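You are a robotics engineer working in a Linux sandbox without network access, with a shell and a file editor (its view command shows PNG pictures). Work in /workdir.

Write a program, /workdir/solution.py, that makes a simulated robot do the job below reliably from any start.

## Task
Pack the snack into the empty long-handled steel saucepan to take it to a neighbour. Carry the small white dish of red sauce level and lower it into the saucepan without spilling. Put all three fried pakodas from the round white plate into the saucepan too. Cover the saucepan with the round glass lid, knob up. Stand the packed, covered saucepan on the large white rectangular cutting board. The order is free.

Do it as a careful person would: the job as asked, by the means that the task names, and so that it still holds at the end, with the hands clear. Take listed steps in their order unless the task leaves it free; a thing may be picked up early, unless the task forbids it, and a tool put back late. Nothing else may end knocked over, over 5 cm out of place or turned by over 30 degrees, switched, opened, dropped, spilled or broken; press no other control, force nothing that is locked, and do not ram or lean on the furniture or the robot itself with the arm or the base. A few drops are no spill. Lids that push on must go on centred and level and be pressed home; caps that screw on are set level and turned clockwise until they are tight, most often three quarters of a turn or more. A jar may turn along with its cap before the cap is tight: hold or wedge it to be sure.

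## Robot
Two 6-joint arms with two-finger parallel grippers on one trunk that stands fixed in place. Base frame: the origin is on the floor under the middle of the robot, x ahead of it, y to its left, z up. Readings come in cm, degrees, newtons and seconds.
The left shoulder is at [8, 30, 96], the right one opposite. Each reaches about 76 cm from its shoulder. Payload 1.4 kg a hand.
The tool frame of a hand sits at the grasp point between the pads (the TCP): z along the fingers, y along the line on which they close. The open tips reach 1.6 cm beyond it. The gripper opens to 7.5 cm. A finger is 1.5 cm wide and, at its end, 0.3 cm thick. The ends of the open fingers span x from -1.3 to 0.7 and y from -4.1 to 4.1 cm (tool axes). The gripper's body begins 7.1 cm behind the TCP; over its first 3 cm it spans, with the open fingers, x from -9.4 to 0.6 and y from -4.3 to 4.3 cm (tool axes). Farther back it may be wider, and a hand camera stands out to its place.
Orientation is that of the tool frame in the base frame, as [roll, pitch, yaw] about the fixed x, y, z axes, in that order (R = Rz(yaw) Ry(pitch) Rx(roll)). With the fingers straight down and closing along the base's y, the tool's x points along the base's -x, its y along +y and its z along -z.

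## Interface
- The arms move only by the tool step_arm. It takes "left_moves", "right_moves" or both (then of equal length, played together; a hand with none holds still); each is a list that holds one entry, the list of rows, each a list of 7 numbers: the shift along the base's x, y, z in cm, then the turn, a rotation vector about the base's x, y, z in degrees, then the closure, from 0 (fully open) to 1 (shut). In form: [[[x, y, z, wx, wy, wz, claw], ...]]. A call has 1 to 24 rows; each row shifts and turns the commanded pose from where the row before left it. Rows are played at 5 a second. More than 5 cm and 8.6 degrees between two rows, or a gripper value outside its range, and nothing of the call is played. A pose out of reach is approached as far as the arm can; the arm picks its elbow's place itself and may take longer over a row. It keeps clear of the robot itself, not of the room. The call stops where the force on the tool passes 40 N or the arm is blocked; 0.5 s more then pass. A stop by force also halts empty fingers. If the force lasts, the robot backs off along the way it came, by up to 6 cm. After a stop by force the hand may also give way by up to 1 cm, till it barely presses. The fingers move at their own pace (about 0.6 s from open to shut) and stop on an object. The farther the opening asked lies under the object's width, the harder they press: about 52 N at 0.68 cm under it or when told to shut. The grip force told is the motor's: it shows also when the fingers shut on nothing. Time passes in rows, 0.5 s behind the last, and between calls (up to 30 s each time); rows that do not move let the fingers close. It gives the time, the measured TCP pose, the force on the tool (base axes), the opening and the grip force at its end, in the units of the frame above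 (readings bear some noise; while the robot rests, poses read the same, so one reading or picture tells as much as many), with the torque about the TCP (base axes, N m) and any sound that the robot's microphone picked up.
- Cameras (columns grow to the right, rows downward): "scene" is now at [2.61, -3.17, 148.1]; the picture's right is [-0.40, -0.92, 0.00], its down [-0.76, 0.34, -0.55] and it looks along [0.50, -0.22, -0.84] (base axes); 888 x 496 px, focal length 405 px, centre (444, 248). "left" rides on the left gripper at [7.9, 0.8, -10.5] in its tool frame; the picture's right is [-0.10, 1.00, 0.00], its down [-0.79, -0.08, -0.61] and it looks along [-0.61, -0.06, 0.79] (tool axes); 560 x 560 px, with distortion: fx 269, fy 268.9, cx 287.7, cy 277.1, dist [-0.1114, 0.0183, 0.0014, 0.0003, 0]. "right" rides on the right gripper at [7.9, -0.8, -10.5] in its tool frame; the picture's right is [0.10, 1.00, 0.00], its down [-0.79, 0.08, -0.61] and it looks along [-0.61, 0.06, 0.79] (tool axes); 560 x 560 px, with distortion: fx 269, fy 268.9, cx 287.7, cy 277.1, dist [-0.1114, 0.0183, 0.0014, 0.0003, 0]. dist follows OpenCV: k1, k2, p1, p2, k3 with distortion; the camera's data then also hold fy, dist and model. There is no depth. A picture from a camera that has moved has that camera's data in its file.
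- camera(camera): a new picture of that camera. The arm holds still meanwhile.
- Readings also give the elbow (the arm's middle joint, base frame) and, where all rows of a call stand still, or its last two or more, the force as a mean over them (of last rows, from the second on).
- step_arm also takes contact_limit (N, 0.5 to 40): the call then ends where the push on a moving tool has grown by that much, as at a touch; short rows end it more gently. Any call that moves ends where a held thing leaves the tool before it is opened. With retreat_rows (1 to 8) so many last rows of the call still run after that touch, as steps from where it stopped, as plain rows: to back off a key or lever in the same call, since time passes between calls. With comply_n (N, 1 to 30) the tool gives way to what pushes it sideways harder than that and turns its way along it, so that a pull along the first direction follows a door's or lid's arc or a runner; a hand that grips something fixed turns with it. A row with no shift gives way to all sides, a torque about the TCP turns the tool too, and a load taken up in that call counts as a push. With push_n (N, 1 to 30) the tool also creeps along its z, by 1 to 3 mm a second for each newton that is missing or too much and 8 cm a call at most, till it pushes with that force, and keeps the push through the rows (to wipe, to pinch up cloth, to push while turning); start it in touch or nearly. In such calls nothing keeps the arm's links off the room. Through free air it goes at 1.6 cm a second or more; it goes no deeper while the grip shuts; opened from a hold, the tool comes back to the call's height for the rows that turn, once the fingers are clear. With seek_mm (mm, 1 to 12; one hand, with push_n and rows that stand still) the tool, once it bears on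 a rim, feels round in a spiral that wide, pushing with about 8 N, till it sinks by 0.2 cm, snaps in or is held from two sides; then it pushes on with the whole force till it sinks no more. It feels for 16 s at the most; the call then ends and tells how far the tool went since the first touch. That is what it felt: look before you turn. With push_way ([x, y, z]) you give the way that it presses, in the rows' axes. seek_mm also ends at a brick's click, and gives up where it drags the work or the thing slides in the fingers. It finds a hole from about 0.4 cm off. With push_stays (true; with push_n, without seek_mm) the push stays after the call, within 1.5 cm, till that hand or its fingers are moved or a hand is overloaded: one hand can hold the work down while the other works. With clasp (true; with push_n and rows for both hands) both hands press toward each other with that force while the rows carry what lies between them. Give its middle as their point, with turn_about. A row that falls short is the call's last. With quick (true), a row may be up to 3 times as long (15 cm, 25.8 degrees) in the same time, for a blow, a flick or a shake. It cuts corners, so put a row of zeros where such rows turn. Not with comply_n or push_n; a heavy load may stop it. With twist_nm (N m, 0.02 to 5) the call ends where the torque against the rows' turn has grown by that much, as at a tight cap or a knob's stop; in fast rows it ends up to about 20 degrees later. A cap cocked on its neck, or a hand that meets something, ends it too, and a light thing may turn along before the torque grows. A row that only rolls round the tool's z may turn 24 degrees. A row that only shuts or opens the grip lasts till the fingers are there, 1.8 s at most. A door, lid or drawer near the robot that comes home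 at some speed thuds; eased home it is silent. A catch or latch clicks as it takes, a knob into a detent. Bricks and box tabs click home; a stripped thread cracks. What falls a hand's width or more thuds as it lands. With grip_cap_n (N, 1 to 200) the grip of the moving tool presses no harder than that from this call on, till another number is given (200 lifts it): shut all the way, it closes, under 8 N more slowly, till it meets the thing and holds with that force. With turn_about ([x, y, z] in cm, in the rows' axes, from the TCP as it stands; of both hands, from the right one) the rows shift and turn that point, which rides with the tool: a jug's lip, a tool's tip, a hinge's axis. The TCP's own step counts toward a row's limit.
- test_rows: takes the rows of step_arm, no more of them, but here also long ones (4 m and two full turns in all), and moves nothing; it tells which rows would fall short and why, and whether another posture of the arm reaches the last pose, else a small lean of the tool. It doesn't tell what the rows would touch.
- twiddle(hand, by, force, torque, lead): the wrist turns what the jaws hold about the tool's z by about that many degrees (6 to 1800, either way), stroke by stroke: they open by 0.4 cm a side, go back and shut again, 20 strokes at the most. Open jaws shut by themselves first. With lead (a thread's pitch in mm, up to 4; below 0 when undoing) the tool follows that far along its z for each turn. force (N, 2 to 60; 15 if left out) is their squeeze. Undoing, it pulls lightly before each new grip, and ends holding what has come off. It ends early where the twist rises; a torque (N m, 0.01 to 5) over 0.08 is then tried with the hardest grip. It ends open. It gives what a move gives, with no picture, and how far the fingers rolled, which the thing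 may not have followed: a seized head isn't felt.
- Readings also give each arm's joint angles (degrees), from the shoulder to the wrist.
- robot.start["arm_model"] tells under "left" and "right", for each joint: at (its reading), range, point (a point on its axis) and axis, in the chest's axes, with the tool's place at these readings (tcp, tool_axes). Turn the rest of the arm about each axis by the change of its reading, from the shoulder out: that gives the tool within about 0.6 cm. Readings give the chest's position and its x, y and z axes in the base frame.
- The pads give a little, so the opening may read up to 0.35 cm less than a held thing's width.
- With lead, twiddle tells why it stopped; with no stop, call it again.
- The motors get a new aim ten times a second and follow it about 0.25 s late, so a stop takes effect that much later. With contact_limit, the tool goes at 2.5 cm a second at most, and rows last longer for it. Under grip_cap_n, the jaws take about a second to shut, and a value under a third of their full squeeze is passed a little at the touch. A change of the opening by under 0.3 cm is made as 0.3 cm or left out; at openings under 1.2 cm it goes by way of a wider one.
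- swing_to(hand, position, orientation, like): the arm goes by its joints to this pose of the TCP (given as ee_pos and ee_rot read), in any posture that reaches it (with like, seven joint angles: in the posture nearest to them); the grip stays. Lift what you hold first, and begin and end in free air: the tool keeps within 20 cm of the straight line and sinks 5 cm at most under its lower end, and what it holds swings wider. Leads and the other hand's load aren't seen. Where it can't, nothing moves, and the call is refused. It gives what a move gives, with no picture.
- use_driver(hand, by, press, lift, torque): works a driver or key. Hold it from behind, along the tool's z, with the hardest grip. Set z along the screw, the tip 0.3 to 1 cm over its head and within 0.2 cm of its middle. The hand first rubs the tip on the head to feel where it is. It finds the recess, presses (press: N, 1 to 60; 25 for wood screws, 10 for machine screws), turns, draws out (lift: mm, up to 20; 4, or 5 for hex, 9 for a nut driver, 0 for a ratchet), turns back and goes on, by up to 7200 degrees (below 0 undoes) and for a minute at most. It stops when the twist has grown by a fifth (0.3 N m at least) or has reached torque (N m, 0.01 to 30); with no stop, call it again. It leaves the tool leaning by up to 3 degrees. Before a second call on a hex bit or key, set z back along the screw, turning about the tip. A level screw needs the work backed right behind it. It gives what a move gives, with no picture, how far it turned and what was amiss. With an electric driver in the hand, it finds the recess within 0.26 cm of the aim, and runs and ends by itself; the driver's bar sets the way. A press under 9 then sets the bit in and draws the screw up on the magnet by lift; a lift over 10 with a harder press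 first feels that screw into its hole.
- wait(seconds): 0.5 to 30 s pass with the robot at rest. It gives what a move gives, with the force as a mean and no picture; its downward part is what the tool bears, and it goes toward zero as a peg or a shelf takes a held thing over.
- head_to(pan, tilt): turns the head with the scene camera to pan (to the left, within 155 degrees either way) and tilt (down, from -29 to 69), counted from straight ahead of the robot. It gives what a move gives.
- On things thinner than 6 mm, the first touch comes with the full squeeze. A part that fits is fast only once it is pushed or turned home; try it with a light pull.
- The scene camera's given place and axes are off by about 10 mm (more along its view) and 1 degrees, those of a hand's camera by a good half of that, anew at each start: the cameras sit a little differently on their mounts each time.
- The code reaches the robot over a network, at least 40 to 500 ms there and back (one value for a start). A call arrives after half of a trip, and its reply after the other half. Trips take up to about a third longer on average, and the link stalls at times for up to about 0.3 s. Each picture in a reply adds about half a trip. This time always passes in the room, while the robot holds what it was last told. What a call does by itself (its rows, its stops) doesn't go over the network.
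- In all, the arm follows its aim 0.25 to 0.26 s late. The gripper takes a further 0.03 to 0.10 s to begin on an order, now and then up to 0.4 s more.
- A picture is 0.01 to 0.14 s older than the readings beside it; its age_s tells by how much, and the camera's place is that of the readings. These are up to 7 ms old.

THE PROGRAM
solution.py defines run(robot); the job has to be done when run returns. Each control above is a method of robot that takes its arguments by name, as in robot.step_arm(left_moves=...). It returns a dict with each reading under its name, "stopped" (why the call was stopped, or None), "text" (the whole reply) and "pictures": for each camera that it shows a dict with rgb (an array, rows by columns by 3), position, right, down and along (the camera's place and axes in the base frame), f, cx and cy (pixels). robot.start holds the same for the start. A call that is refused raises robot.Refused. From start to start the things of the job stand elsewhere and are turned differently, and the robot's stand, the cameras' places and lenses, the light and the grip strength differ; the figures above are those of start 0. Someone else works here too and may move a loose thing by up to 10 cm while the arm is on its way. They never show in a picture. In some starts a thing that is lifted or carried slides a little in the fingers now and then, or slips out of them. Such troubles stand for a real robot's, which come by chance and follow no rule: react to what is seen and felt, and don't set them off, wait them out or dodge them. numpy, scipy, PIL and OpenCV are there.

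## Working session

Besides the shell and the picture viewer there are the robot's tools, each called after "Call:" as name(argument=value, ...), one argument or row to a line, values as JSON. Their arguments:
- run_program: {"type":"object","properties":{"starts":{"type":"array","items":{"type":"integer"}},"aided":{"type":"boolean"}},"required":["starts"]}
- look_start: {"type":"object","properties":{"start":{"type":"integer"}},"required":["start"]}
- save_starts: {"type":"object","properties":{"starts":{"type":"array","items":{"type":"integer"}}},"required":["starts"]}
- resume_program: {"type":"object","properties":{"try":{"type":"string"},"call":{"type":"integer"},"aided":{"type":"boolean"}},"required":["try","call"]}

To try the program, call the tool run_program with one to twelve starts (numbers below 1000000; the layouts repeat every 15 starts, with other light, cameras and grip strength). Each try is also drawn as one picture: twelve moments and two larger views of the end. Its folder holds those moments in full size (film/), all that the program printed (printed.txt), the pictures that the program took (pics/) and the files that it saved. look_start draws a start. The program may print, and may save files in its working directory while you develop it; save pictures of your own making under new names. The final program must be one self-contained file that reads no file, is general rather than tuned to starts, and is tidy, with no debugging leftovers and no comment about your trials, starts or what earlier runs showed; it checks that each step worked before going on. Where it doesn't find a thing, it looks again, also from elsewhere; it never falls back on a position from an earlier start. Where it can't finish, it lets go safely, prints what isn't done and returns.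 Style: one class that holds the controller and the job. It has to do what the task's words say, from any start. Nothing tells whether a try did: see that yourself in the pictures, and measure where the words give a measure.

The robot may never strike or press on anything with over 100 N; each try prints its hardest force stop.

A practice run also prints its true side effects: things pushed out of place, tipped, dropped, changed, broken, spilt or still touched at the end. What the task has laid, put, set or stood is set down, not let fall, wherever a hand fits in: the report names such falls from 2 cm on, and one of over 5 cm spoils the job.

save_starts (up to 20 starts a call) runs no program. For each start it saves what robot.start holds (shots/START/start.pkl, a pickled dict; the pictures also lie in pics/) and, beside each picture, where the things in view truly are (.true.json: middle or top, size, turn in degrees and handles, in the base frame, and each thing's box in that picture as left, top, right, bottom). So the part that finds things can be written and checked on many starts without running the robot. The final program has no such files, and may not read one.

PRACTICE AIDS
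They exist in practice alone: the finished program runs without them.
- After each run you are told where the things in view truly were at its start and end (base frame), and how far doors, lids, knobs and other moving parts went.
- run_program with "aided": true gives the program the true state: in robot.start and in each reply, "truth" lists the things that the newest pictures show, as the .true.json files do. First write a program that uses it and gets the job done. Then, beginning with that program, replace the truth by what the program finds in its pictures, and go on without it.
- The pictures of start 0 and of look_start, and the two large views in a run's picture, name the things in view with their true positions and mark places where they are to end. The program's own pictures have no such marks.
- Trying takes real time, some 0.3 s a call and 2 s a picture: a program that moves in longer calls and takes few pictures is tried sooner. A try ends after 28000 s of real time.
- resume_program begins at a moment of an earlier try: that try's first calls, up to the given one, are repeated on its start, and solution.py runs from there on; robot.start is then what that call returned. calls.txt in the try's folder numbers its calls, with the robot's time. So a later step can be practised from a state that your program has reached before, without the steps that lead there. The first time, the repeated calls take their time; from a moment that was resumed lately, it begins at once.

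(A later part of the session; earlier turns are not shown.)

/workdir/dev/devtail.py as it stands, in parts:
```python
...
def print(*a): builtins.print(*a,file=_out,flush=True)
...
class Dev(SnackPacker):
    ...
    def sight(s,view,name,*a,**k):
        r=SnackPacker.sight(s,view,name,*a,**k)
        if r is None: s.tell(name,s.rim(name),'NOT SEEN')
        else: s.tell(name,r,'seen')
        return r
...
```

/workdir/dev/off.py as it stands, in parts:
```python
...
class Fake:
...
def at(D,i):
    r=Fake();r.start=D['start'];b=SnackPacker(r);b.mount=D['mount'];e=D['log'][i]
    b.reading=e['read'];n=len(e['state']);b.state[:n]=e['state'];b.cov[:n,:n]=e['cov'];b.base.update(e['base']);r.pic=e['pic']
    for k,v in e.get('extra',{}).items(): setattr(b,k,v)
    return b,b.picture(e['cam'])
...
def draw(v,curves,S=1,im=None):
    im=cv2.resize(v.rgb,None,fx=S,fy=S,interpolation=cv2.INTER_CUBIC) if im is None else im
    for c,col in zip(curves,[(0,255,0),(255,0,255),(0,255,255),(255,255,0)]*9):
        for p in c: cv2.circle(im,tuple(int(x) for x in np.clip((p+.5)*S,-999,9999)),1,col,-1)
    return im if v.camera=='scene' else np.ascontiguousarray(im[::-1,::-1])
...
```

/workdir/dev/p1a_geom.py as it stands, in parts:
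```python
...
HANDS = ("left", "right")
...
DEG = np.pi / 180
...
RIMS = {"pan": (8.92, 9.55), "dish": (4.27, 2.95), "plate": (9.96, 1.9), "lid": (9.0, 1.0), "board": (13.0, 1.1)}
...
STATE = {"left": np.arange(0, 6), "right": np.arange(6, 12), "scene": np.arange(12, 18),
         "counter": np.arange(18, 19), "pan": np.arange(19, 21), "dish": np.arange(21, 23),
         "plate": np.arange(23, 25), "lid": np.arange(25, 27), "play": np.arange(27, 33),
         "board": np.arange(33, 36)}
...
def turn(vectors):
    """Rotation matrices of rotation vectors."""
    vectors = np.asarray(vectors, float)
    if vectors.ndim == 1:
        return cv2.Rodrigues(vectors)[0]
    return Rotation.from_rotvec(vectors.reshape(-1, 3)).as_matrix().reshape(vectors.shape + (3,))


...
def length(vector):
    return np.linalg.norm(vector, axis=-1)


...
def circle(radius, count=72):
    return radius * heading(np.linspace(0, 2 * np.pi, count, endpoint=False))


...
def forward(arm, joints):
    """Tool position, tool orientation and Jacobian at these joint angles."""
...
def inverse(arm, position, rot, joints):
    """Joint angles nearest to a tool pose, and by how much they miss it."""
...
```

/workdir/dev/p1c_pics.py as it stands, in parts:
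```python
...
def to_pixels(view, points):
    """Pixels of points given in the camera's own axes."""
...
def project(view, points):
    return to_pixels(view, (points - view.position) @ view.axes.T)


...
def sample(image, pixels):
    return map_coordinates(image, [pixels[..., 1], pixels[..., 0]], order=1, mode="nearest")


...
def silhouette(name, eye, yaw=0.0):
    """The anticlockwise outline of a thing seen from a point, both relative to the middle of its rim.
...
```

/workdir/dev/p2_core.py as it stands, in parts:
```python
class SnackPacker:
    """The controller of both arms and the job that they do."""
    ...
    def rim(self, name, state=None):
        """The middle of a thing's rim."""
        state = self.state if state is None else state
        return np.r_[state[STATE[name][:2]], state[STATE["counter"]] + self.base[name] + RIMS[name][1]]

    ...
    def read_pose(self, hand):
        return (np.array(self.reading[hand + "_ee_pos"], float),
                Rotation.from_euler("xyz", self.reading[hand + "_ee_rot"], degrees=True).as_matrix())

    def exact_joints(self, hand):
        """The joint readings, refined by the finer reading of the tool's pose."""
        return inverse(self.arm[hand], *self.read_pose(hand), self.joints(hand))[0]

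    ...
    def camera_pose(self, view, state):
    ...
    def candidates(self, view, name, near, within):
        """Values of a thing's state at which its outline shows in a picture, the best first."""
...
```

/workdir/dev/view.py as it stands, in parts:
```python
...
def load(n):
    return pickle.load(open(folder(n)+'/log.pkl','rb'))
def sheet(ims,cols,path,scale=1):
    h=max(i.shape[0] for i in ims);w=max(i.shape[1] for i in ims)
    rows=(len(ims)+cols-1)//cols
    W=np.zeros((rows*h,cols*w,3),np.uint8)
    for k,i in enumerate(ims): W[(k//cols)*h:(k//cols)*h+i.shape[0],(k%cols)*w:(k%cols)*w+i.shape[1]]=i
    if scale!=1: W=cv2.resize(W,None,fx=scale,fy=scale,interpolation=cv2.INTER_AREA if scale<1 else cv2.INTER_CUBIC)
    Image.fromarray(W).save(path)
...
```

```bash
cd /workdir; cat > dev/o.sh <<'EOF'
#!/bin/bash
# compact view of out.txt: o.sh RUN START
cat /workdir/runs/$(printf %03d $1)_start$2/out.txt | sed 's/ *true / T/; s/ yaw / y/; s/ grip / g/; s/  */ /g; s/\[ /[/g; s/pack_pakodas/pp/; s/bring_pan_near/bpn/; s/move short/ms/; s/check_place/cp/'| cut -c1-${3:-150}
EOF
chmod +x dev/o.sh; dev/o.sh 11 9 | sed -n '40,400p' | grep -v "seen board\|seen lid" | head -210; grep STOP runs/011_start4/out.txt
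```

```text
 pakodas 3 [48.72 16.61 88.88] err [-0.28 -0.69] [48.87 24.56 88.88] err [-0.13 -0.74] [55.32 20.66 88.88] err [-0.18 -0.64]
 seen pan T[46.49 -8.89 91.9 ] y178.0 tilt 0 [87.0, 96.7] err [-0.46 -0.4 ]
 seen dish T[62. 4. 88.5] y-90.0 tilt 0 [87.0, 90.0] err [-0.04 -0.69]
== take pan right
 pic 17 [36 75.9s] right pp/bpn/take/look_at
 seen pan T[46.49 -8.89 91.9 ] y178.0 tilt 0 [87.0, 96.7] err [-0.58 -0.18]
[40 83.6s] ms 0.13 rot 0.2 right [49.81 -16.78 99.64] gap 3.96 g0.1 F [-3.0, 0.9, -2.6]
 pic 18 [41 83.6s] right pp/bpn/take/cp
 seen pan T[46.49 -8.89 91.9 ] y178.0 tilt 0 [87.0, 96.7] err [-0.58 -0.28]
[43 89.3s] ms 0.24 rot 0.4 right [49.89 -16.69 94.98] gap 3.96 g0.1 F [-1.6, -0.3, 2.2]
[44 90.9s] gap (0, 60) right [49.87 -16.53 95.03] gap 0.6 g55.2 F [-0.91, -0.36, 1.94]
[48 98.6s] ms 0.20 rot 0.5 right [50.01 -16.61 97.2 ] gap 0.6 g54.0 F [5.5, 1.4, -6.4]
 pan T[46.3 -9.2 94.2] y-180.0 tilt 2 [88.7, 99.7] 
== set_down pan ()
[51 105.5s] ms 0.38 rot 0.7 right [50.92 -6.18 96.93] gap 0.6 g54.9 F [2.1, -0.8, -4.3]
 pan T[44.72 -1.39 94. ] y-155.0 tilt 2 [88.5, 99.6] 
[53 108.8s] ms 0.24 rot 0.5 right [51.16 -6.14 95.2 ] gap 0.6 g54.6 F [0.1, 0.3, -2.9]
 pan T[45.08 -1.32 92.1 ] y-156.0 tilt 1 [86.9, 97.3] 
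[55 111.9s] gap (3.2,) right [51.22 -5.32 95.7 ] gap 3.2 g0.1 F [3.33, 0.47, 0.05]
 pic 19 [59 123.9s] left pp/look_into_pan
 seen pan T[45.24 -1.06 91.9 ] y-157.0 tilt 0 [87.0, 96.7] err [-0.51 -0.39]
 pakodas 0
== take pakoda left
 pic 20 [61 131.6s] left pp/take/look_at
 pakodas 1 [48.87 25.16 88.88] err [-0.13 -0.14]
[63 135.9s] ms 0.09 rot 0.3 left [48.88 25.19 93.35] gap 5.36 g0.0 F [-5.9, 0.7, -2.6]
 pic 21 [64 135.9s] left pp/take/cp
 pakodas 1 [48.87 25.16 88.88] err [-0.13 -0.14]
[66 140.4s] ms 0.18 rot 0.2 left [48.73 25.19 89.71] gap 5.36 g0.1 F [0.8, 0.4, 1.1]
[67 143.4s] gap (0, 4) left [48.72 25.17 89.69] gap 2.72 g3.5 F [-0.77, 0.13, 0.76]
[68 145.5s] ms 0.51 rot 0.7 left [48.62 25.22 91.51] gap 2.72 g3.6 F [-4.5, 0.6, -1.4]
 pakoda T[48.7 25.5 91.1] y-62.0 tilt 29 [89.1, 93.1] err [-0.08 -0.28]
== set_down pakoda ('pan',)
[70 153.9s] ms 0.15 rot 0.2 left [43.19 -0.56 100.47] gap 2.72 g3.0 F [-4.1, 5.5, -2.6]
 pakoda T[43.4 -0.6 99.8] y-55.0 tilt 49 [97.6, 102.1] err [-0.21 0.04]
 pic 22 [71 153.9s] left pp/set_down/cp
 seen pan T[45.24 -1.06 91.9 ] y-157.0 tilt 0 [87.0, 96.7] err [-0.15 -0.05]
 STOP 72 stopped in row 3 (left hand): the force on the tool changed by as much as was asked; the commanded pose now lies on the row's line, as far al
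 STOP 73 stopped in row 3 (left hand): the force on the tool changed by as much as was asked; the commanded pose now lies on the row's line, as far al
[73 157.9s] ms 7.63 rot 0.9 left [43.46 -0.58 98.71] gap 2.72 g3.8 F [-3.3, 2.0, -1.1]
 pakoda T[43.7 -0.4 98.1] y-55.0 tilt 49 [95.9, 100.4] err [-0.24 -0.18]
Setback: the pakoda met something on its way down
== set_down pakoda ()
[75 163.8s] ms 0.10 rot 0.3 left [48.88 25.14 91.93] gap 2.72 g2.9 F [-5.4, 0.4, -2.0]
 pakoda T[48.8 25.4 91.6] y-62.0 tilt 29 [89.6, 93.6] err [0.08 -0.26]
[77 167.2s] ms 0.15 rot 0.2 left [48.83 25.19 89.54] gap 2.72 g3.0 F [4.2, -1.4, 1.3]
 pakoda T[48.7 25.4 89.3] y-62.0 tilt 29 [87.3, 91.3] err [0.13 -0.21]
[78 169.1s] gap (3.5200000000000005,) left [48.92 25.17 89.6 ] gap 3.52 g0.1 F [0.1, -0.08, -0.03]
 pic 23 [82 177.6s] scene recover/survey
 seen plate T[51.4 21.3 88. ] y-89.0 tilt 0 [87.0, 89.0] (old) err [0.17 -0.61]
 pakodas 3 [48.8 16.57 88.88] err [-0.2 -0.73] [48.5 24.67 88.88] err [-0.2 -0.93] [55.25 20.62 88.88] err [-0.25 -0.78]
 seen pan T[45.24 -1.06 91.9 ] y-157.0 tilt 0 [87.0, 96.7] err [-0.41 -0.41]
 seen dish T[62. 4. 88.5] y-90.0 tilt 0 [87.0, 90.0] err [-0.09 -0.8 ]
 pic 24 [84 183.5s] left pp/look_into_pan
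 seen pan T[45.24 -1.06 91.9 ] y-157.0 tilt 0 [87.0, 96.7] err [-0.44 -0.57]
 pakodas 1 [48.87 25.16 88.88] err [0.17 -0.44]
== take pakoda left
 pic 25 [86 190.1s] left pp/take/look_at
 pakodas 1 [48.65 25.42 88.88] err [-0.05 -0.18]
[88 193.7s] ms 0.36 rot 0.4 left [48.63 25.52 93.03] gap 5.44 g0.1 F [0.6, -0.8, 1.3]
 pic 26 [89 193.7s] left pp/take/cp
 pakodas 1 [48.65 25.27 88.88] err [-0.05 -0.33]
[90 196.8s] ms 0.23 rot 0.4 left [48.46 25.44 89.77] gap 5.44 g0.0 F [1.9, 0.1, 1.1]
[91 200.2s] gap (0, 4) left [48.41 25.42 89.77] gap 2.76 g6.1 F [1.17, -0.12, 0.83]
 STOP 92 stopped in row 4 (left hand): the held thing left the tool; the commanded pose is now the measured one
Setback: the pakoda slipped out of the fingers
[93 203.9s] gap (2.62,) left [48.56 25.42 91.3 ] gap 2.56 g0.1 F [2.05, -0.6, 0.73]
 pic 27 [96 210.3s] scene recover/survey
 seen plate T[51.5 21.3 88. ] y-89.0 tilt 0 [87.0, 89.0] (old) err [0.12 -0.63]
 pakodas 3 [48.85 16.55 88.84] err [-0.15 -0.75] [50.2 22.1 88.84] err [-0.1 -0.9] [55.3 20.6 88.84] err [-0.2 -0.8]
 seen pan T[45.24 -1.06 91.9 ] y-157.0 tilt 0 [87.0, 96.7] err [-0.44 -0.42]
 seen dish T[62. 4. 88.5] y-90.0 tilt 0 [87.0, 90.0] err [-0.11 -0.79]
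 pic 28 [98 216.3s] left pp/look_into_pan
 seen pan T[45.24 -1.06 91.9 ] y-157.0 tilt 0 [87.0, 96.7] err [-0.45 -0.53]
 pakodas 1 [48.87 25.16 88.88] err [-1.43 2.16]
== take pakoda left
 pic 29 [100 223.4s] left pp/take/look_at
 pakodas 1 [50.35 22.4 88.84] err [0.05 -0.6 ]
 seen dish T[62. 4. 88.5] y-90.0 tilt 0 [87.0, 90.0] err [-0.09 -0.79]
[102 227.4s] ms 0.29 rot 0.4 left [50.25 22.63 93.03] gap 5.36 g0.1 F [4.7, -0.6, 0.0]
 pic 30 [103 227.4s] left pp/take/cp
 pakodas 1 [50.2 22.55 88.84] err [-0.1 -0.45]
[107 234.3s] ms 0.09 rot 0.1 left [49.91 22.9 89.8 ] gap 5.36 g0.1 F [-4.9, 0.1, -0.1]
[108 238.8s] gap (0, 4) left [50.02 22.86 89.75] gap 0.0 g0.1 F [-2.25, -0.21, -0.07]
Setback: the fingers missed the pakoda
[109 240.4s] gap (1.5,) left [49.94 22.86 89.71] gap 1.52 g0.0 F [-2.47, -0.16, 0.01]
 pic 31 [112 247.1s] scene recover/survey
 seen plate T[51.5 21.3 88. ] y-89.0 tilt 0 [87.0, 89.0] (old) err [0.13 -0.63]
 pakodas 2 [52.9 20.14 88.82] err [0.5 -0.86] [48.85 16.54 88.82] err [-0.15 -0.76]
 seen pan T[45.24 -1.06 91.9 ] y-157.0 tilt 0 [87.0, 96.7] err [-0.44 -0.42]
 seen dish T[62. 4. 88.5] y-90.0 tilt 0 [87.0, 90.0] err [-0.11 -0.81]
 pic 32 [114 253.2s] left pp/look_into_pan
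 NOT SEEN pan T[45.24 -1.06 91.9 ] y-157.0 tilt 0 [87.0, 96.7] err [-0.44 -0.43]
Setback: the saucepan isn't where it was
 pic 33 [117 259.9s] scene recover/survey
 seen plate T[51.5 21.3 88. ] y-89.0 tilt 0 [87.0, 89.0] (old) err [0.13 -0.63]
 pakodas 2 [52.9 20.14 88.82] err [0.5 -0.86] [48.85 16.54 88.82] err [-0.15 -0.76]
 seen pan T[45.24 -1.06 91.9 ] y-157.0 tilt 0 [87.0, 96.7] err [-0.44 -0.42]
 seen dish T[62. 4. 88.5] y-90.0 tilt 0 [87.0, 90.0] err [-0.11 -0.8 ]
 pic 34 [119 266.0s] left pp/look_into_pan
 seen pan T[45.24 -1.06 91.9 ] y-157.0 tilt 0 [87.0, 96.7] err [-0.46 -0.52]
 pakodas 1 [48.87 25.16 88.88] err [-3.53 4.16]
== take pakoda left
 pic 35 [121 272.4s] left pp/take/look_at
 pakodas 1 [48.7 16.84 88.82] err [-0.3 -0.46]
 seen dish T[62. 4. 88.5] y-90.0 tilt 0 [87.0, 90.0] err [-0.31 -0.7 ]
[123 276.6s] ms 0.18 rot 0.4 left [48.51 16.94 93.13] gap 5.4 g0.0 F [5.8, -0.7, 0.7]
 pic 36 [124 276.6s] left pp/take/cp
 pakodas 1 [48.7 16.69 88.82] err [-0.3 -0.61]
[126 281.3s] ms 0.04 rot 0.4 left [48.55 16.71 89.82] gap 5.4 g0.1 F [3.9, -1.3, 1.6]
[127 283.9s] gap (0, 4) left [48.56 16.7 89.82] gap 3.56 g2.7 F [0.66, 0.38, 0.6]
 STOP 128 stopped in row 4 (left hand): the held thing left the tool; the commanded pose is now the measured one
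Setback: the pakoda slipped out of the fingers
[129 288.4s] gap (3.1,) left [48.3 16.52 91.59] gap 3.12 g0.1 F [1.64, -0.02, 0.91]
 pic 37 [132 294.5s] scene recover/survey
 seen plate T[51.5 21.3 88. ] y-89.0 tilt 0 [87.0, 89.0] (old) err [0.07 -0.61]
 pakodas 2 [52.99 20.17 88.84] err [0.59 -0.83] [48.94 16.42 88.84] err [-0.16 -0.68]
 seen pan T[45.24 -1.06 91.9 ] y-157.0 tilt 0 [87.0, 96.7] err [-0.47 -0.41]
 seen dish T[62. 4. 88.5] y-90.0 tilt 0 [87.0, 90.0] err [-0.17 -0.76]
 pic 38 [134 300.4s] left pp/look_into_pan
 seen pan T[45.24 -1.06 91.9 ] y-157.0 tilt 0 [87.0, 96.7] err [-0.48 -0.49]
 pakodas 1 [48.87 25.16 88.88] err [-3.53 4.16]
== take pakoda left
 pic 39 [136 306.8s] left pp/take/look_at
 pakodas 1 [48.79 16.57 88.84] err [-0.31 -0.53]
 seen dish T[62. 4. 88.5] y-90.0 tilt 0 [87.0, 90.0] err [-0.31 -0.7 ]
[138 311.2s] ms 0.20 rot 0.2 left [48.92 16.54 93.32] gap 5.4 g0.0 F [-6.1, 2.2, -2.2]
 pic 40 [139 311.2s] left pp/take/cp
 pakodas 1 [48.79 16.42 88.84] err [-0.31 -0.68]
[140 314.4s] ms 0.24 rot 0.3 left [48.96 16.4 89.83] gap 5.4 g0.1 F [1.8, -0.1, 1.7]
[141 317.8s] gap (0, 4) left [48.81 16.39 89.61] gap 2.72 g10.2 F [0.01, 0.39, 0.42]
[142 319.9s] ms 0.31 rot 0.5 left [48.68 16.44 91.61] gap 2.64 g6.4 F [-4.0, 1.4, -2.2]
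 pakoda T[48.5 16.9 91.2] y-133.0 tilt 26 [89.2, 93.1] err [0.18 -0.46]
== set_down pakoda ('pan',)
[144 328.7s] ms 0.20 rot 0.6 left [43.22 -0.65 100.35] gap 2.64 g6.6 F [0.5, -1.5, 1.4]
 pakoda T[43.3 -0.1 99.6] y120.0 tilt 18 [97.9, 101.4] err [-0.08 -0.55]
 pic 41 [145 328.7s] left pp/set_down/cp
 seen pan T[45.24 -1.06 91.9 ] y-157.0 tilt 0 [87.0, 96.7] err [-0.14 -0.08]
[147 336.1s] ms 0.10 rot 0.3 left [45.33 3.29 92.32] gap 2.64 g6.2 F [3.8, -4.9, 1.1]
 pakoda T[45.4 4.1 91.7] y120.0 tilt 17 [90.0, 93.5] err [-0.07 -0.81]
[150 340.7s] ms 0.23 rot 0.4 left [45.31 3.3 90.35] gap 2.64 g6.0 F [-1.5, 1.9, 0.8]
 pakoda T[45.5 4.2 89.8] y120.0 tilt 18 [88.1, 91.6] err [-0.19 -0.9 ]
[151 342.3s] gap (3.4400000000000004,) left [45.31 3.3 90.33] gap 3.44 g0.0 F [-0.96, 1.42, 0.58]
 pic 42 [154 347.9s] left pp/look_into_pan
 seen pan T[45.24 -1.06 91.9 ] y-157.0 tilt 0 [87.0, 96.7] err [-0.18 -0.23]
 pakodas 2 [46.1 3.51 88.64] err [-0. -0.49] [48.87 25.16 88.88] err [-3.53 4.16]
== take pakoda left
 pic 43 [156 354.5s] left pp/take/look_at
 pakodas 1 [54.94 21.07 88.84] err [-0.56 -0.33]
 seen dish T[62. 4. 88.5] y-90.0 tilt 0 [87.0, 90.0] err [-0.09 -0.51]
[158 358.9s] ms 0.20 rot 0.4 left [54.92 21.23 93.2 ] gap 5.36 g0.0 F [-7.0, 1.4, -2.0]
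 pic 44 [159 358.9s] left pp/take/cp
 pakodas 1 [55.09 20.92 88.84] err [-0.41 -0.48]
[161 363.4s] ms 0.21 rot 0.2 left [55.12 21.05 89.68] gap 5.36 g0.0 F [4.2, -1.8, 1.8]
[162 367.0s] gap (0, 4) left [55. 21.01 89.63] gap 3.04 g7.8 F [1.03, -0.28, 0.34]
[163 369.1s] ms 0.36 rot 0.4 left [54.93 20.93 91.58] gap 3.04 g7.7 F [-3.4, 0.7, -2.6]
 pakoda T[55. 21.6 90.8] y-91.0 tilt 0 [89.5, 92.1] err [-0.07 -0.67]
== set_down pakoda ('pan',)
[165 377.1s] ms 0.29 rot 0.4 left [43.69 -0.26 100.78] gap 3.04 g8.2 F [-2.0, 2.1, 0.5]
 pakoda T[44. -0.2 100. ] y-100.0 tilt 16 [98.2, 101.8] err [-0.31 -0.06]
 pic 45 [166 377.1s] left pp/set_down/cp
 seen pan T[45.24 -1.06 91.9 ] y-157.0 tilt 0 [87.0, 96.7] err [-0.07 -0.15]
[167 383.5s] ms 0.27 rot 0.3 left [49.58 1.37 92.39] gap 3.04 g7.6 F [-2.3, 1.7, 0.2]
 pakoda T[49.9 1.7 91.6] y-100.0 tilt 16 [89.8, 93.5] err [-0.32 -0.33]
[168 385.8s] ms 0.25 rot 0.3 left [49.57 1.53 90.11] gap 3.04 g7.5 F [0.0, -0.6, 1.0]
 pakoda T[49.9 1.9 89.3] y-100.0 tilt 16 [87.5, 91.2] err [-0.33 -0.37]
[169 387.4s] gap (3.84,) left [49.66 1.46 90.14] gap 3.84 g0.1 F [-2.4, 1.33, 0.85]
 pic 46 [172 393.3s] left pp/look_into_pan
 seen pan T[45.24 -1.06 91.9 ] y-157.0 tilt 0 [87.0, 96.7] err [-0.21 -0.37]
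 pakodas 3 [46.1 3.32 88.57] err [-0. -0.68] [49.85 1.07 88.6 ] err [-0.25 -0.73] [48.87 25.16 88.88] err [-3.73 5.76]
== take dish left
 pic 47 [174 400.0s] left pack_dish/take/look_at
 seen dish T[62. 4. 88.5] y-90.0 tilt 0 [87.0, 90.0] err [-0.09 -0.71]
[176 404.0s] ms 0.18 rot 0.4 left [61.72 7.43 93.52] gap 2.16 g0.1 F [-2.4, 1.5, 0.1]
 pic 48 [177 404.0s] left pack_dish/take/cp
 seen dish T[62. 4. 88.5] y-90.0 tilt 0 [87.0, 90.0] err [-0.3 -1.03]
 STOP 181 stopped in row 3 (left hand): the force on the tool changed by as much as was asked; the commanded pose now lies on the row's line, as far a
[181 410.9s] ms 0.25 rot 0.3 left [61.47 7.27 90.62] gap 2.16 g0.1 F [0.8, -0.7, 1.7]
[182 412.6s] gap (0, 60) left [61.56 7.12 90.71] gap 0.4 g54.9 F [5.06, -1.98, 1.33]
[184 416.3s] ms 0.19 rot 0.6 left [61.58 7.3 93.1 ] gap 0.4 g54.0 F [6.4, -2.3, 1.2]
 dish T[62. 4.4 90.6] y-94.0 tilt 4 [88.7, 92.5] 
== set_down dish ('plate',)
[188 425.9s] ms 0.40 rot 1.0 left [53.32 24.43 93.7 ] gap 0.4 g55.0 F [0.9, -0.2, 1.5]
 dish T[51.7 21.3 91.6] y-118.0 tilt 4 [89.7, 93.5] 
 pic 49 [189 425.9s] left pack_dish/set_down/cp
 seen plate T[51.5 21.3 88. ] y-89.0 tilt 0 [87.0, 89.0] err [0.1 -0.52]
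[193 434.8s] ms 1.28 rot 2.7 left [54. 24.44 91.99] gap 0.56 g55.1 F [-3.8, 0.8, 13.2]
 dish T[52.4 21.2 91.1] y-118.0 tilt 12 [88.4, 93.7] 
Setback: the dish met something on its way down
END 445.0 calls 195 pics 50 cpu 49.331183586
   STOP 65 stopped in row 6 (left hand): the held thing left the tool; the commanded pose is now the measured one
   STOP 225 stopped in row 5 (right hand): the force on the tool changed by as much as was asked; the commanded pose now lies on the row's line, as far along as the tool got
```

```bash
cd /workdir/dev; python3 view.py 11:9 "[20,21,22,26,30,36,40,41,32]" 3 0.9
```

```text
(no output)
```

View /workdir/pics/v.png

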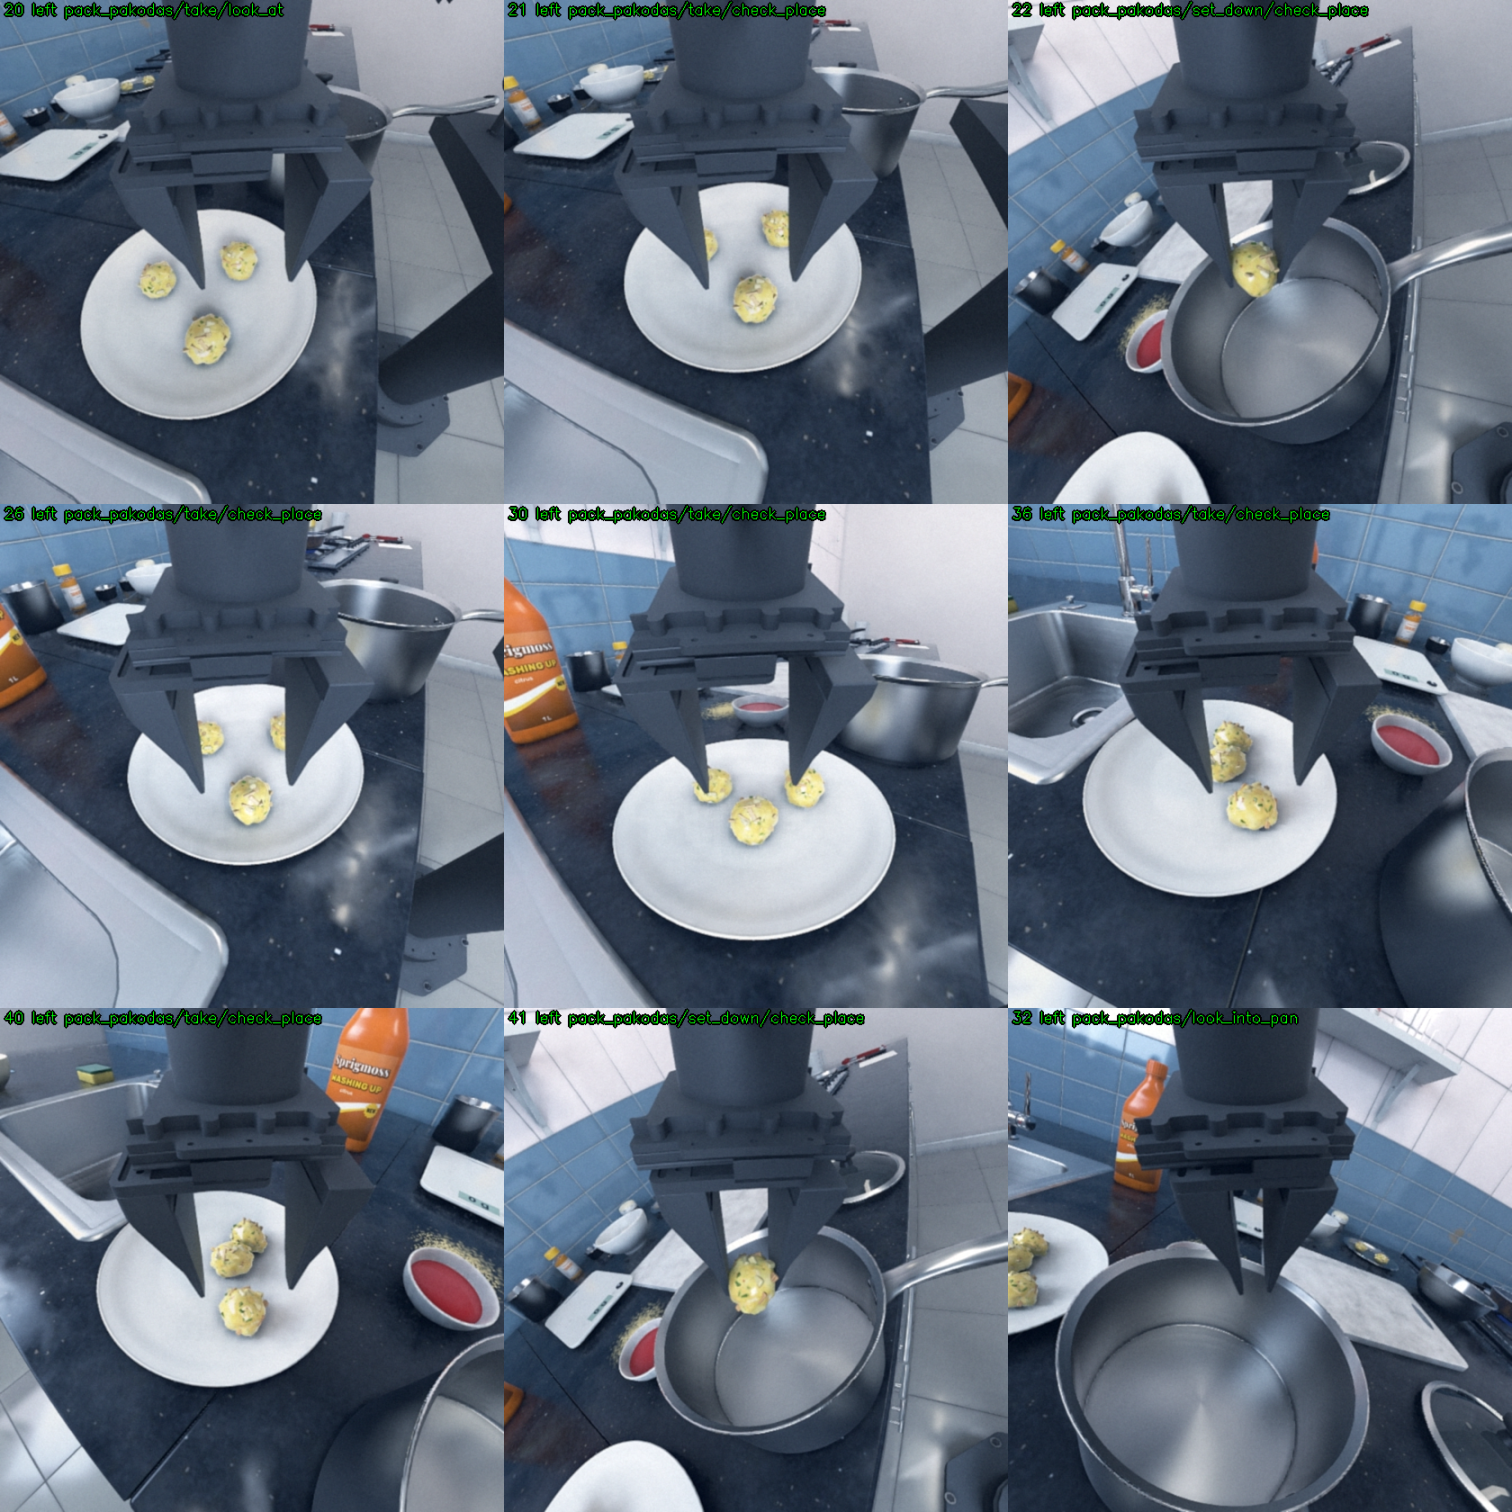

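```bash
cd /workdir/dev; cat > t_lag.py <<'EOF'
exec(open('off.py').read())
def lags(run):
    D=V.load(run);r=Fake();r.start=D['start'];b=SnackPacker(r);out=[]
    aim={h:list(b.read_pose(h)) for h in HANDS}
    for m in D['moves']:
        if m['name']!='step_arm': continue
        b.reading=m['read']
        for h in HANDS:
            if h+'_moves' not in m['kw']: continue
            rows=np.array(m['kw'][h+'_moves'][0])
            for row in rows: aim[h]=[aim[h][0]+row[:3],turn(row[3:6]*DEG)@aim[h][1]]
            if m['read']['stopped']: return out
            q=b.exact_joints(h);qa,miss=inverse(b.arm[h],*aim[h],q);J=forward(b.arm[h],q)[2]
            F=np.array(m['read'].get(h+'_mean force',m['read'][h+'_contact_force']));M=np.array(m['read'][h+'_moment'])
            out.append((m['call'],h,(qa-q)/DEG,J.T@np.r_[F/100,M],aim[h][0]-b.read_pose(h)[0],F,length(rows[:,:3].sum(0)),rows[-1,6]))
    return out
if __name__=='__main__':
    o=lags('11:0')
    for x in o[:60]: print(x[0],x[1][0],'dq',x[2],'tau',x[3],'lag',x[4],'F',x[5],f'{x[6]:.1f}')
EOF
python3 t_lag.py; cat > t_dbg.py <<'EOF'
exec(open('off.py').read())
D=V.load(sys.argv[1]);i=int(sys.argv[2]);n=sys.argv[3]
b,v=at(D,i);print(b.candidates(v,n,b.rim(n),13)[:5],b.rim(n));r=b.sight(v,n);print(r,[(f.state[STATE[n]],round(f.support,2),round(f.match,2)) for f in v.fits])
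px=project(v,b.rim(n)+np.vstack([circle(RIMS[n][0]*s,36) for s in (.45,.6,.75,.82)]));print(np.percentile(sample(v.grey,px),[20,50])/v.white,v.white)
EOF
python3 t_dbg.py 11:9 32 pan; python3 t_dbg.py 11:0 28 pan; python3 t_dbg.py 11:0 30 pan
```

```text
1 l dq [-0.02 -0.26 -0.43  0.29 -0.    0.08] tau [ 0.05  0.6   0.46 -0.2  -0.06  0.03] lag [0.01 0.   0.28] F [ 0.3 -0.3 -2.6] 13.4
1 r dq [-0.04 -0.32 -0.66  0.37 -0.   -0.04] tau [-0.14  0.3   0.55  0.19  0.11 -0.04] lag [ 0.05 -0.02  0.39] F [-1.1 -0.6 -1.6] 13.5
2 l dq [-0.23  0.19  0.34 -0.34 -0.22  0.19] tau [ 0.43 -0.59 -0.58 -0.26 -0.2   0.05] lag [ 0.08  0.07 -0.26] F [-1.  -1.4  1.2] 19.8
2 r dq [-0.37  0.24  0.45 -0.7  -0.31  0.42] tau [ 0.36 -0.3  -0.39 -0.16 -0.16  0.02] lag [ 0.09 -0.11 -0.23] F [-0.2  1.2  0.9] 19.9
5 l dq [-0.31  0.12  0.16  0.02 -0.21  0.18] tau [ 0.08 -0.59 -0.8  -0.35 -0.03  0.02] lag [ 0.05  0.12 -0.21] F [-0.48 -0.25  1.77] 0.0
5 r dq [-0.38  0.21  0.43 -0.55 -0.32  0.44] tau [ 0.23 -0.54 -0.64 -0.28 -0.1   0.03] lag [ 0.08 -0.11 -0.26] F [-0.6   0.81  1.39] 0.0
8 l dq [-0.32  0.06  0.1   0.22 -0.31  0.2 ] tau [ 0.18 -0.57 -0.62 -0.29 -0.1  -0.01] lag [ 0.03  0.09 -0.22] F [-0.82 -0.61  1.28] 0.0
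8 r dq [-0.38  0.24  0.26 -0.31 -0.32  0.43] tau [ 0.22 -0.79 -1.04 -0.49 -0.09  0.06] lag [ 0.09 -0.11 -0.23] F [-0.56  0.75  2.17] 0.0
11 l dq [-0.45  0.07  0.1   0.22 -0.34  0.21] tau [-0.1  -0.62 -0.82 -0.37  0.05 -0.01] lag [ 0.03  0.16 -0.22] F [-0.59  0.23  1.75] 0.0
11 r dq [-0.41  0.21  0.28 -0.5  -0.35  0.43] tau [ 0.28 -0.06  0.14  0.05 -0.17  0.02] lag [ 0.07 -0.12 -0.15] F [-0.58  0.75 -0.37] 0.0
14 l dq [-0.41  0.08 -0.33  0.32  0.21 -0.23] tau [ 0.31  0.52  1.13  0.57 -0.19  0.06] lag [-0.25  0.12  0.1 ] F [ 0.1 -2.  -2.8] 32.7
14 r dq [-0.15  0.6  -0.9   0.47  0.18 -0.16] tau [ 0.14  0.16  0.92  0.72 -0.07  0.04] lag [-0.04 -0.21  0.17] F [-0.8  2.5 -1.6] 32.7
17 l dq [ 0.15  0.27 -0.09  0.17 -0.49 -0.22] tau [-0.37  0.79  1.59  0.98  0.1   0.19] lag [ 0.   -0.25 -0.19] F [-3.   1.2 -2.9] 41.7
19 l dq [-0.39 -0.34 -0.08  0.2   0.09  0.05] tau [ 0.29 -0.23 -1.08 -0.89 -0.16  0.1 ] lag [-0.06  0.32  0.22] F [ 3.  -1.5  2.1] 9.5
21 l dq [ 0.18  0.86 -1.06  0.91 -0.35 -0.4 ] tau [ 0.31  1.47  2.84  2.31 -0.05  0.07] lag [-0.07 -0.23 -0.24] F [-7.1  4.2 -5.5] 17.9
23 l dq [-0.25  0.49 -0.89 -0.02  0.1   0.02] tau [ 0.31  0.55  2.15  1.53 -0.14  0.13] lag [0.03 0.37 0.29] F [-1.5 -5.1 -4.1] 59.8
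24 r dq [ 0.05  0.12 -0.08 -0.57 -0.25 -0.31] tau [-0.39  0.5   1.48  1.05  0.14  0.13] lag [ 0.29 -0.01  0.11] F [-3.5  0.7 -2.2] 21.3
26 r dq [-0.33  0.55  0.14  0.14 -0.16  0.45] tau [ 0.16 -0.23 -0.41 -0.23 -0.07  0.02] lag [-0.1  -0.12 -0.43] F [ 1.  -0.1  0.8] 6.1
28 r dq [ 0.29 -0.07  0.45 -0.09  0.22 -0.15] tau [-0.34  1.15  2.02  1.46  0.13 -0.02] lag [-0.13  0.07 -0.18] F [-3.8 -3.1 -4.6] 38.5
30 r dq [-0.28  0.04 -0.3  -0.27 -0.23 -0.19] tau [ 0.41  0.62  1.8   1.18 -0.18  0.09] lag [ 0.02 -0.22  0.19] F [-0.5  4.  -3.7] 49.9
33 r dq [ 0.    0.43 -0.36  0.15 -0.3  -0.25] tau [-0.05  0.47  1.2   1.02  0.08  0.  ] lag [ 0.07  0.11 -0.11] F [-3.1 -1.8 -2.4] 50.2
35 r dq [-0.5  -0.27  0.78 -0.66 -0.84 -0.42] tau [-0.05 -0.25 -0.78 -0.51  0.09 -0.04] lag [-0.05 -0.23 -0.11] F [2.1 0.7 0.8] 12.9
36 r dq [-0.5  -0.93  0.87 -0.85 -0.65 -0.14] tau [ 0.34 -0.02 -0.95 -0.69 -0.01  0.04] lag [-0.06 -0.26  0.38] F [3.3 2.1 0.5] 0.4
37 r dq [-0.22 -1.    0.97 -0.9  -0.05  0.16] tau [-0.35 -0.2  -1.28 -0.88  0.17 -0.  ] lag [-0.1  -0.18  0.34] F [4.3 0.8 1. ] 0.5
39 r dq [ 0.14  0.57 -0.46  0.14  0.3   0.03] tau [ 0.04  0.76  1.49  1.23 -0.01 -0.03] lag [ 0.14  0.1  -0.19] F [-3.6 -2.1 -3.2] 12.5
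41 r dq [-0.35 -0.26  0.14 -0.25 -0.43 -0.1 ] tau [-0.37 -0.28 -1.22 -0.8   0.2  -0.03] lag [ 0.05 -0.17  0.2 ] F [3.8 0.6 1.1] 12.8
42 r dq [-0.56 -0.7  -0.08  0.09 -0.7  -0.23] tau [ 0.27 -0.04 -1.18 -0.89  0.05 -0.02] lag [ 0.03 -0.28  0.61] F [4.1 2.2 0.5] 0.5
44 r dq [-0.29  0.16  1.22 -1.09 -0.37  0.02] tau [ 0.21 -0.93 -0.7  -0.17 -0.16  0.07] lag [-0.16 -0.17 -0.65] F [-0.5  0.3  2.3] 4.1
45 r dq [-0.02  0.3   0.47 -0.02  0.07  0.17] tau [ 0.39 -0.66 -0.11  0.1  -0.21  0.02] lag [-0.2  -0.06 -0.54] F [-1.9  0.2  1.5] 1.3
46 r dq [-0.09  0.21  0.57  0.01 -0.22  1.15] tau [ 0.3  -0.53  0.18  0.2   0.03 -0.24] lag [-0.32  0.01 -0.52] F [-2.55 -0.22  0.95] 0.0
47 r dq [-0.03 -1.01 -0.93  0.1  -1.52  2.53] tau [ 0.17  2.36  2.76  0.95  0.33 -0.44] lag [0.07 0.6  1.51] F [-2.9 -0.7 -6.6] 2.3
48 r dq [-0.11 -2.   -1.45 -2.33 -3.    3.  ] tau [ 0.18  2.6   2.21  0.55  0.48 -0.52] lag [0.8  1.13 3.33] F [ 0.   0.2 -6.8] 2.2
49 r dq [-0.11 -2.68 -1.39 -3.55 -3.99  3.06] tau [ 0.13  3.16  3.08  1.03  0.64 -0.58] lag [0.83 1.4  4.3 ] F [-1.4 -0.2 -8. ] 2.0
50 r dq [-0.1  -2.94 -1.27 -3.6  -3.84  3.05] tau [-0.34  3.02  1.9   0.28  0.9  -0.59] lag [0.68 1.33 4.46] F [ 2.8  0.4 -7.3] 1.0
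51 r dq [ 0.13 -1.29 -1.48 -0.28 -4.81  2.64] tau [ 1.09  3.04  3.42  1.55  0.29 -0.33] lag [-0.73  1.2   2.82] F [-7.  -1.3 -7.4] 10.1
52 r dq [ 0.08 -2.37  0.22 -0.81 -3.89  2.79] tau [-0.52  1.46  0.22 -0.7   0.76 -0.58] lag [-0.86  0.91  2.65] F [ 3.1  0.6 -3.7] 2.2
53 r dq [ 0.06 -2.2   0.57 -0.62 -3.32  3.02] tau [-1.2   0.74 -1.14 -1.48  1.01 -0.69] lag [-0.86  0.76  2.16] F [ 7.1  1.3 -2.2] 2.5
54 r dq [ 0.   -1.89  0.68 -0.3  -2.9   2.97] tau [-1.27 -0.37 -1.97 -1.75  0.91 -0.73] lag [-0.88  0.6   1.7 ] F [7.4 1.2 0. ] 0.5
55 r dq [ 0.02 -1.56  0.72  0.06 -2.42  2.93] tau [-0.7  -0.2  -1.47 -1.38  0.69 -0.63] lag [-0.92  0.48  1.27] F [ 5.5  1.4 -0.3] 0.5
56 r dq [ 0.01 -1.31  0.83  0.33 -2.02  2.96] tau [ 0.87  1.68  2.39  1.1   0.03 -0.32] lag [-0.96  0.36  0.89] F [-6.2 -1.6 -4.4] 0.5
57 r dq [-0.01 -1.03  2.16 -1.22 -2.13  2.9 ] tau [-1.17 -1.45 -2.26 -1.52  0.69 -0.58] lag [-0.97  0.36  0.11] F [5.5 0.5 2.3] 0.8
58 r dq [ 0.05 -0.78  0.84 -0.49 -0.54  0.56] tau [-0.24  0.05 -0.2  -0.23  0.18 -0.1 ] lag [-0.3   0.11  0.34] F [ 1.03  0.12 -0.24] 0.0
59 r dq [ 0.02 -0.63  0.33 -0.2   0.31 -0.43] tau [ 0.22  0.65  1.17  0.78 -0.13  0.1 ] lag [ 0.01 -0.08  0.34] F [-3.1 -1.3 -1.4] 2.3
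60 r dq [-0.24  0.16 -0.25 -0.61  0.44  0.04] tau [ 0.25  0.72  1.36  0.71 -0.12  0.03] lag [-0.04 -0.42  0.15] F [-0.2  1.9 -3.3] 60.4
61 l dq [ 0.17  0.67 -0.81 -0.03 -0.52  0.14] tau [-0.01 -0.21  0.43  0.53 -0.01 -0.11] lag [ 0.14 -0.4   0.07] F [-2.   1.5  0.2] 57.7
63 l dq [-0.25  0.94 -0.61  0.27  0.28 -0.14] tau [-0.15  1.73  3.3   2.98  0.01  0.2 ] lag [ 0.14  0.28 -0.48] F [-11.8   2.2  -3.8] 24.6
65 l dq [-0.39 -0.42 -0.18  0.03 -0.54 -0.31] tau [-0.12 -0.07 -0.96 -0.89  0.06 -0.07] lag [0.12 0.14 0.39] F [ 3.9 -0.2  0. ] 6.3
66 l dq [-0.36 -0.53 -0.48  0.37 -0.33 -0.14] tau [ 0.19 -0.3  -1.29 -1.1  -0.05 -0.08] lag [0.11 0.17 0.6 ] F [ 4.5 -1.   0.5] 0.9
68 l dq [-0.24  0.    0.1  -0.05 -0.12 -0.05] tau [ 0.03 -0.29 -0.48 -0.26 -0.03 -0.02] lag [-0.01  0.15 -0.05] F [ 1.2 -0.2  0.7] 3.3
69 l dq [-0.07  0.6  -0.32  0.33  0.1   0.01] tau [-0.14 -0.14  0.27  0.36  0.03  0.03] lag [-0.03  0.08 -0.29] F [-1.4  0.5  0.6] 0.7
70 l dq [-0.14  0.61 -0.31  0.31  0.11  0.05] tau [-0.02 -0.19  0.05  0.16  0.04 -0.03] lag [-0.02  0.13 -0.3 ] F [-0.74  0.22  0.56] 0.0
71 l dq [-0.05  0.42 -1.43  0.92  0.25  0.12] tau [ 0.53  1.    1.68  1.04 -0.2   0.15] lag [0.26 0.08 0.35] F [-4.2 -0.8 -2.1] 2.3
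72 l dq [ 0.21  0.62 -0.61  0.49 -0.32  0.2 ] tau [ 0.6   1.85  3.28  2.99  0.15 -0.25] lag [-0.15 -0.23 -0.19] F [-10.5   6.7  -5.6] 27.7
73 l dq [ 0.17 -0.5  -1.35  0.69 -0.45  0.15] tau [-0.81 -0.1  -1.01 -1.22  0.24 -0.02] lag [-0.12 -0.24  1.08] F [ 5.  -1.8  0.6] 0.7
74 l dq [ 0.11 -0.36 -0.76  0.58 -0.29  0.01] tau [-0.02  0.6   0.75  0.54  0.12 -0.07] lag [-0.16 -0.1   0.66] F [-1.7  1.4 -1.6] 1.3
75 l dq [ 0.06 -0.32  0.08  0.13 -0.17 -0.13] tau [-0.99 -0.65 -1.1  -0.96  0.22 -0.02] lag [-0.15 -0.02  0.23] F [ 4.2 -0.7  1.9] 0.4
76 l dq [ 0.03 -0.34 -0.12  0.12 -0.14 -0.07] tau [-0.57 -0.23 -1.   -1.08  0.12  0.07] lag [-0.08 -0.03  0.34] F [ 4.5 -2.1  1.2] 0.4
78 l dq [ 0.16 -1.01  0.19 -0.13  0.03 -0.04] tau [-0.82 -0.51 -1.68 -1.34  0.25 -0.01] lag [-0.06 -0.11  0.71] F [ 5.4 -2.6  0.7] 9.0
79 l dq [ 0.08 -1.02  0.17 -0.09  0.05 -0.04] tau [-0.85  0.09 -1.12 -1.11  0.32 -0.03] lag [-0.02 -0.04  0.72] F [ 4.9 -2.1 -0.5] 0.4
80 l dq [ 0.04 -0.41  0.47 -0.46  0.08 -0.04] tau [-0.63 -0.66 -1.4  -0.95  0.14  0.05] lag [-0.01 -0.    0.11] F [ 3.8 -1.8  1.1] 2.3
[array([43.55, -1.23]), array([42.05, -3.23]), array([42.05, -4.48]), array([ 38.8 , -12.98]), array([51.55,  9.27])] [44.8  -1.48 96.52]
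None [(array([44.52, -1.45]), np.float64(0.31), np.float64(0.42)), (array([41.56, -3.21]), np.float64(0.04), np.float64(0.07)), (array([41.35, -4.93]), np.float64(0.07), np.float64(0.12)), (array([ 38.29, -13.54]), np.float64(0.12), np.float64(0.26))]
[0.27 0.37] 239.67001
[array([43.7 , -0.84]), array([55.95,  3.66]), array([43.95,  8.16]), array([40.2 , -4.59]), array([ 41.95, -13.59])] [44.2  -0.84 96.69]
None [(array([43.4 , -0.87]), np.float64(0.28), np.float64(0.36)), (array([56.09,  4.03]), np.float64(0.17), np.float64(0.25)), (array([43.55,  7.75]), np.float64(0.1), np.float64(0.13)), (array([40.24, -4.87]), np.float64(0.1), np.float64(0.15))]
[0.4  0.47] 245.1771
[array([43.69, -0.83]), array([55.94,  3.67]), array([43.94,  8.17]), array([39.94, -4.33]), array([42.94, 11.92])] [44.19 -0.83 96.69]
[44.33 -1.   96.52] [(array([44.35, -0.97]), np.float64(0.76), np.float64(0.87)), (array([56.  ,  3.99]), np.float64(0.15), np.float64(0.22)), (array([43.74,  8.1 ]), np.float64(0.08), np.float64(0.12)), (array([39.62, -4.54]), np.float64(0.1), np.float64(0.16))]
[0.39 0.47] 245.28299
```

```bash
cd /workdir/dev; cat > t_dbg.py <<'EOF'
exec(open('off.py').read())
ims=[]
for a in sys.argv[1:]:
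    run,i,n=a.split(',');D=V.load(run);i=int(i)
    b,v=at(D,i);px0=project(v,b.rim(n)+silhouette(n,v.position-b.rim(n)));r=b.sight(v,n);print(r,[(f.state[STATE[n]],round(f.support,2),round(f.match,2)) for f in v.fits])
    cs=[px0]
    for f in v.fits[:2]:
        p,ax=b.camera_pose(v,f.state);e=p-b.rim(n,f.state);cs.append(to_pixels(v,(silhouette(n,e,*f.state[STATE[n][2:]])-e)@ax.T))
    v.rgb=np.where(v.hidden[...,None],v.rgb//2+np.array([60,0,0],np.uint8),v.rgb)
    ims.append(draw(v,cs,1.4 if v.camera!='scene' else 1))
V.sheet(ims,2,'/workdir/pics/v.png')
EOF
python3 t_dbg.py 11:9,32,pan 11:0,28,pan 11:4,50,pan 11:4,51,pan
```

```text
None [(array([44.52, -1.45]), np.float64(0.31), np.float64(0.42)), (array([41.56, -3.21]), np.float64(0.04), np.float64(0.07)), (array([41.35, -4.93]), np.float64(0.07), np.float64(0.12)), (array([ 38.29, -13.54]), np.float64(0.12), np.float64(0.26))]
None [(array([43.4 , -0.87]), np.float64(0.28), np.float64(0.36)), (array([56.09,  4.03]), np.float64(0.17), np.float64(0.25)), (array([43.55,  7.75]), np.float64(0.1), np.float64(0.13)), (array([40.24, -4.87]), np.float64(0.1), np.float64(0.15))]
None [(array([ 65.64, -38.07]), np.float64(0.03), np.float64(0.2))]
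[ 54.47 -35.75  97.49] [(array([ 54.47, -35.75]), np.float64(0.38), np.float64(0.51)), (array([ 54.51, -33.46]), np.float64(0.29), np.float64(0.39)), (array([ 58.15, -31.64]), np.float64(0.33), np.float64(0.48)), (array([ 65.11, -37.74]), np.float64(0.26), np.float64(0.73))]
```

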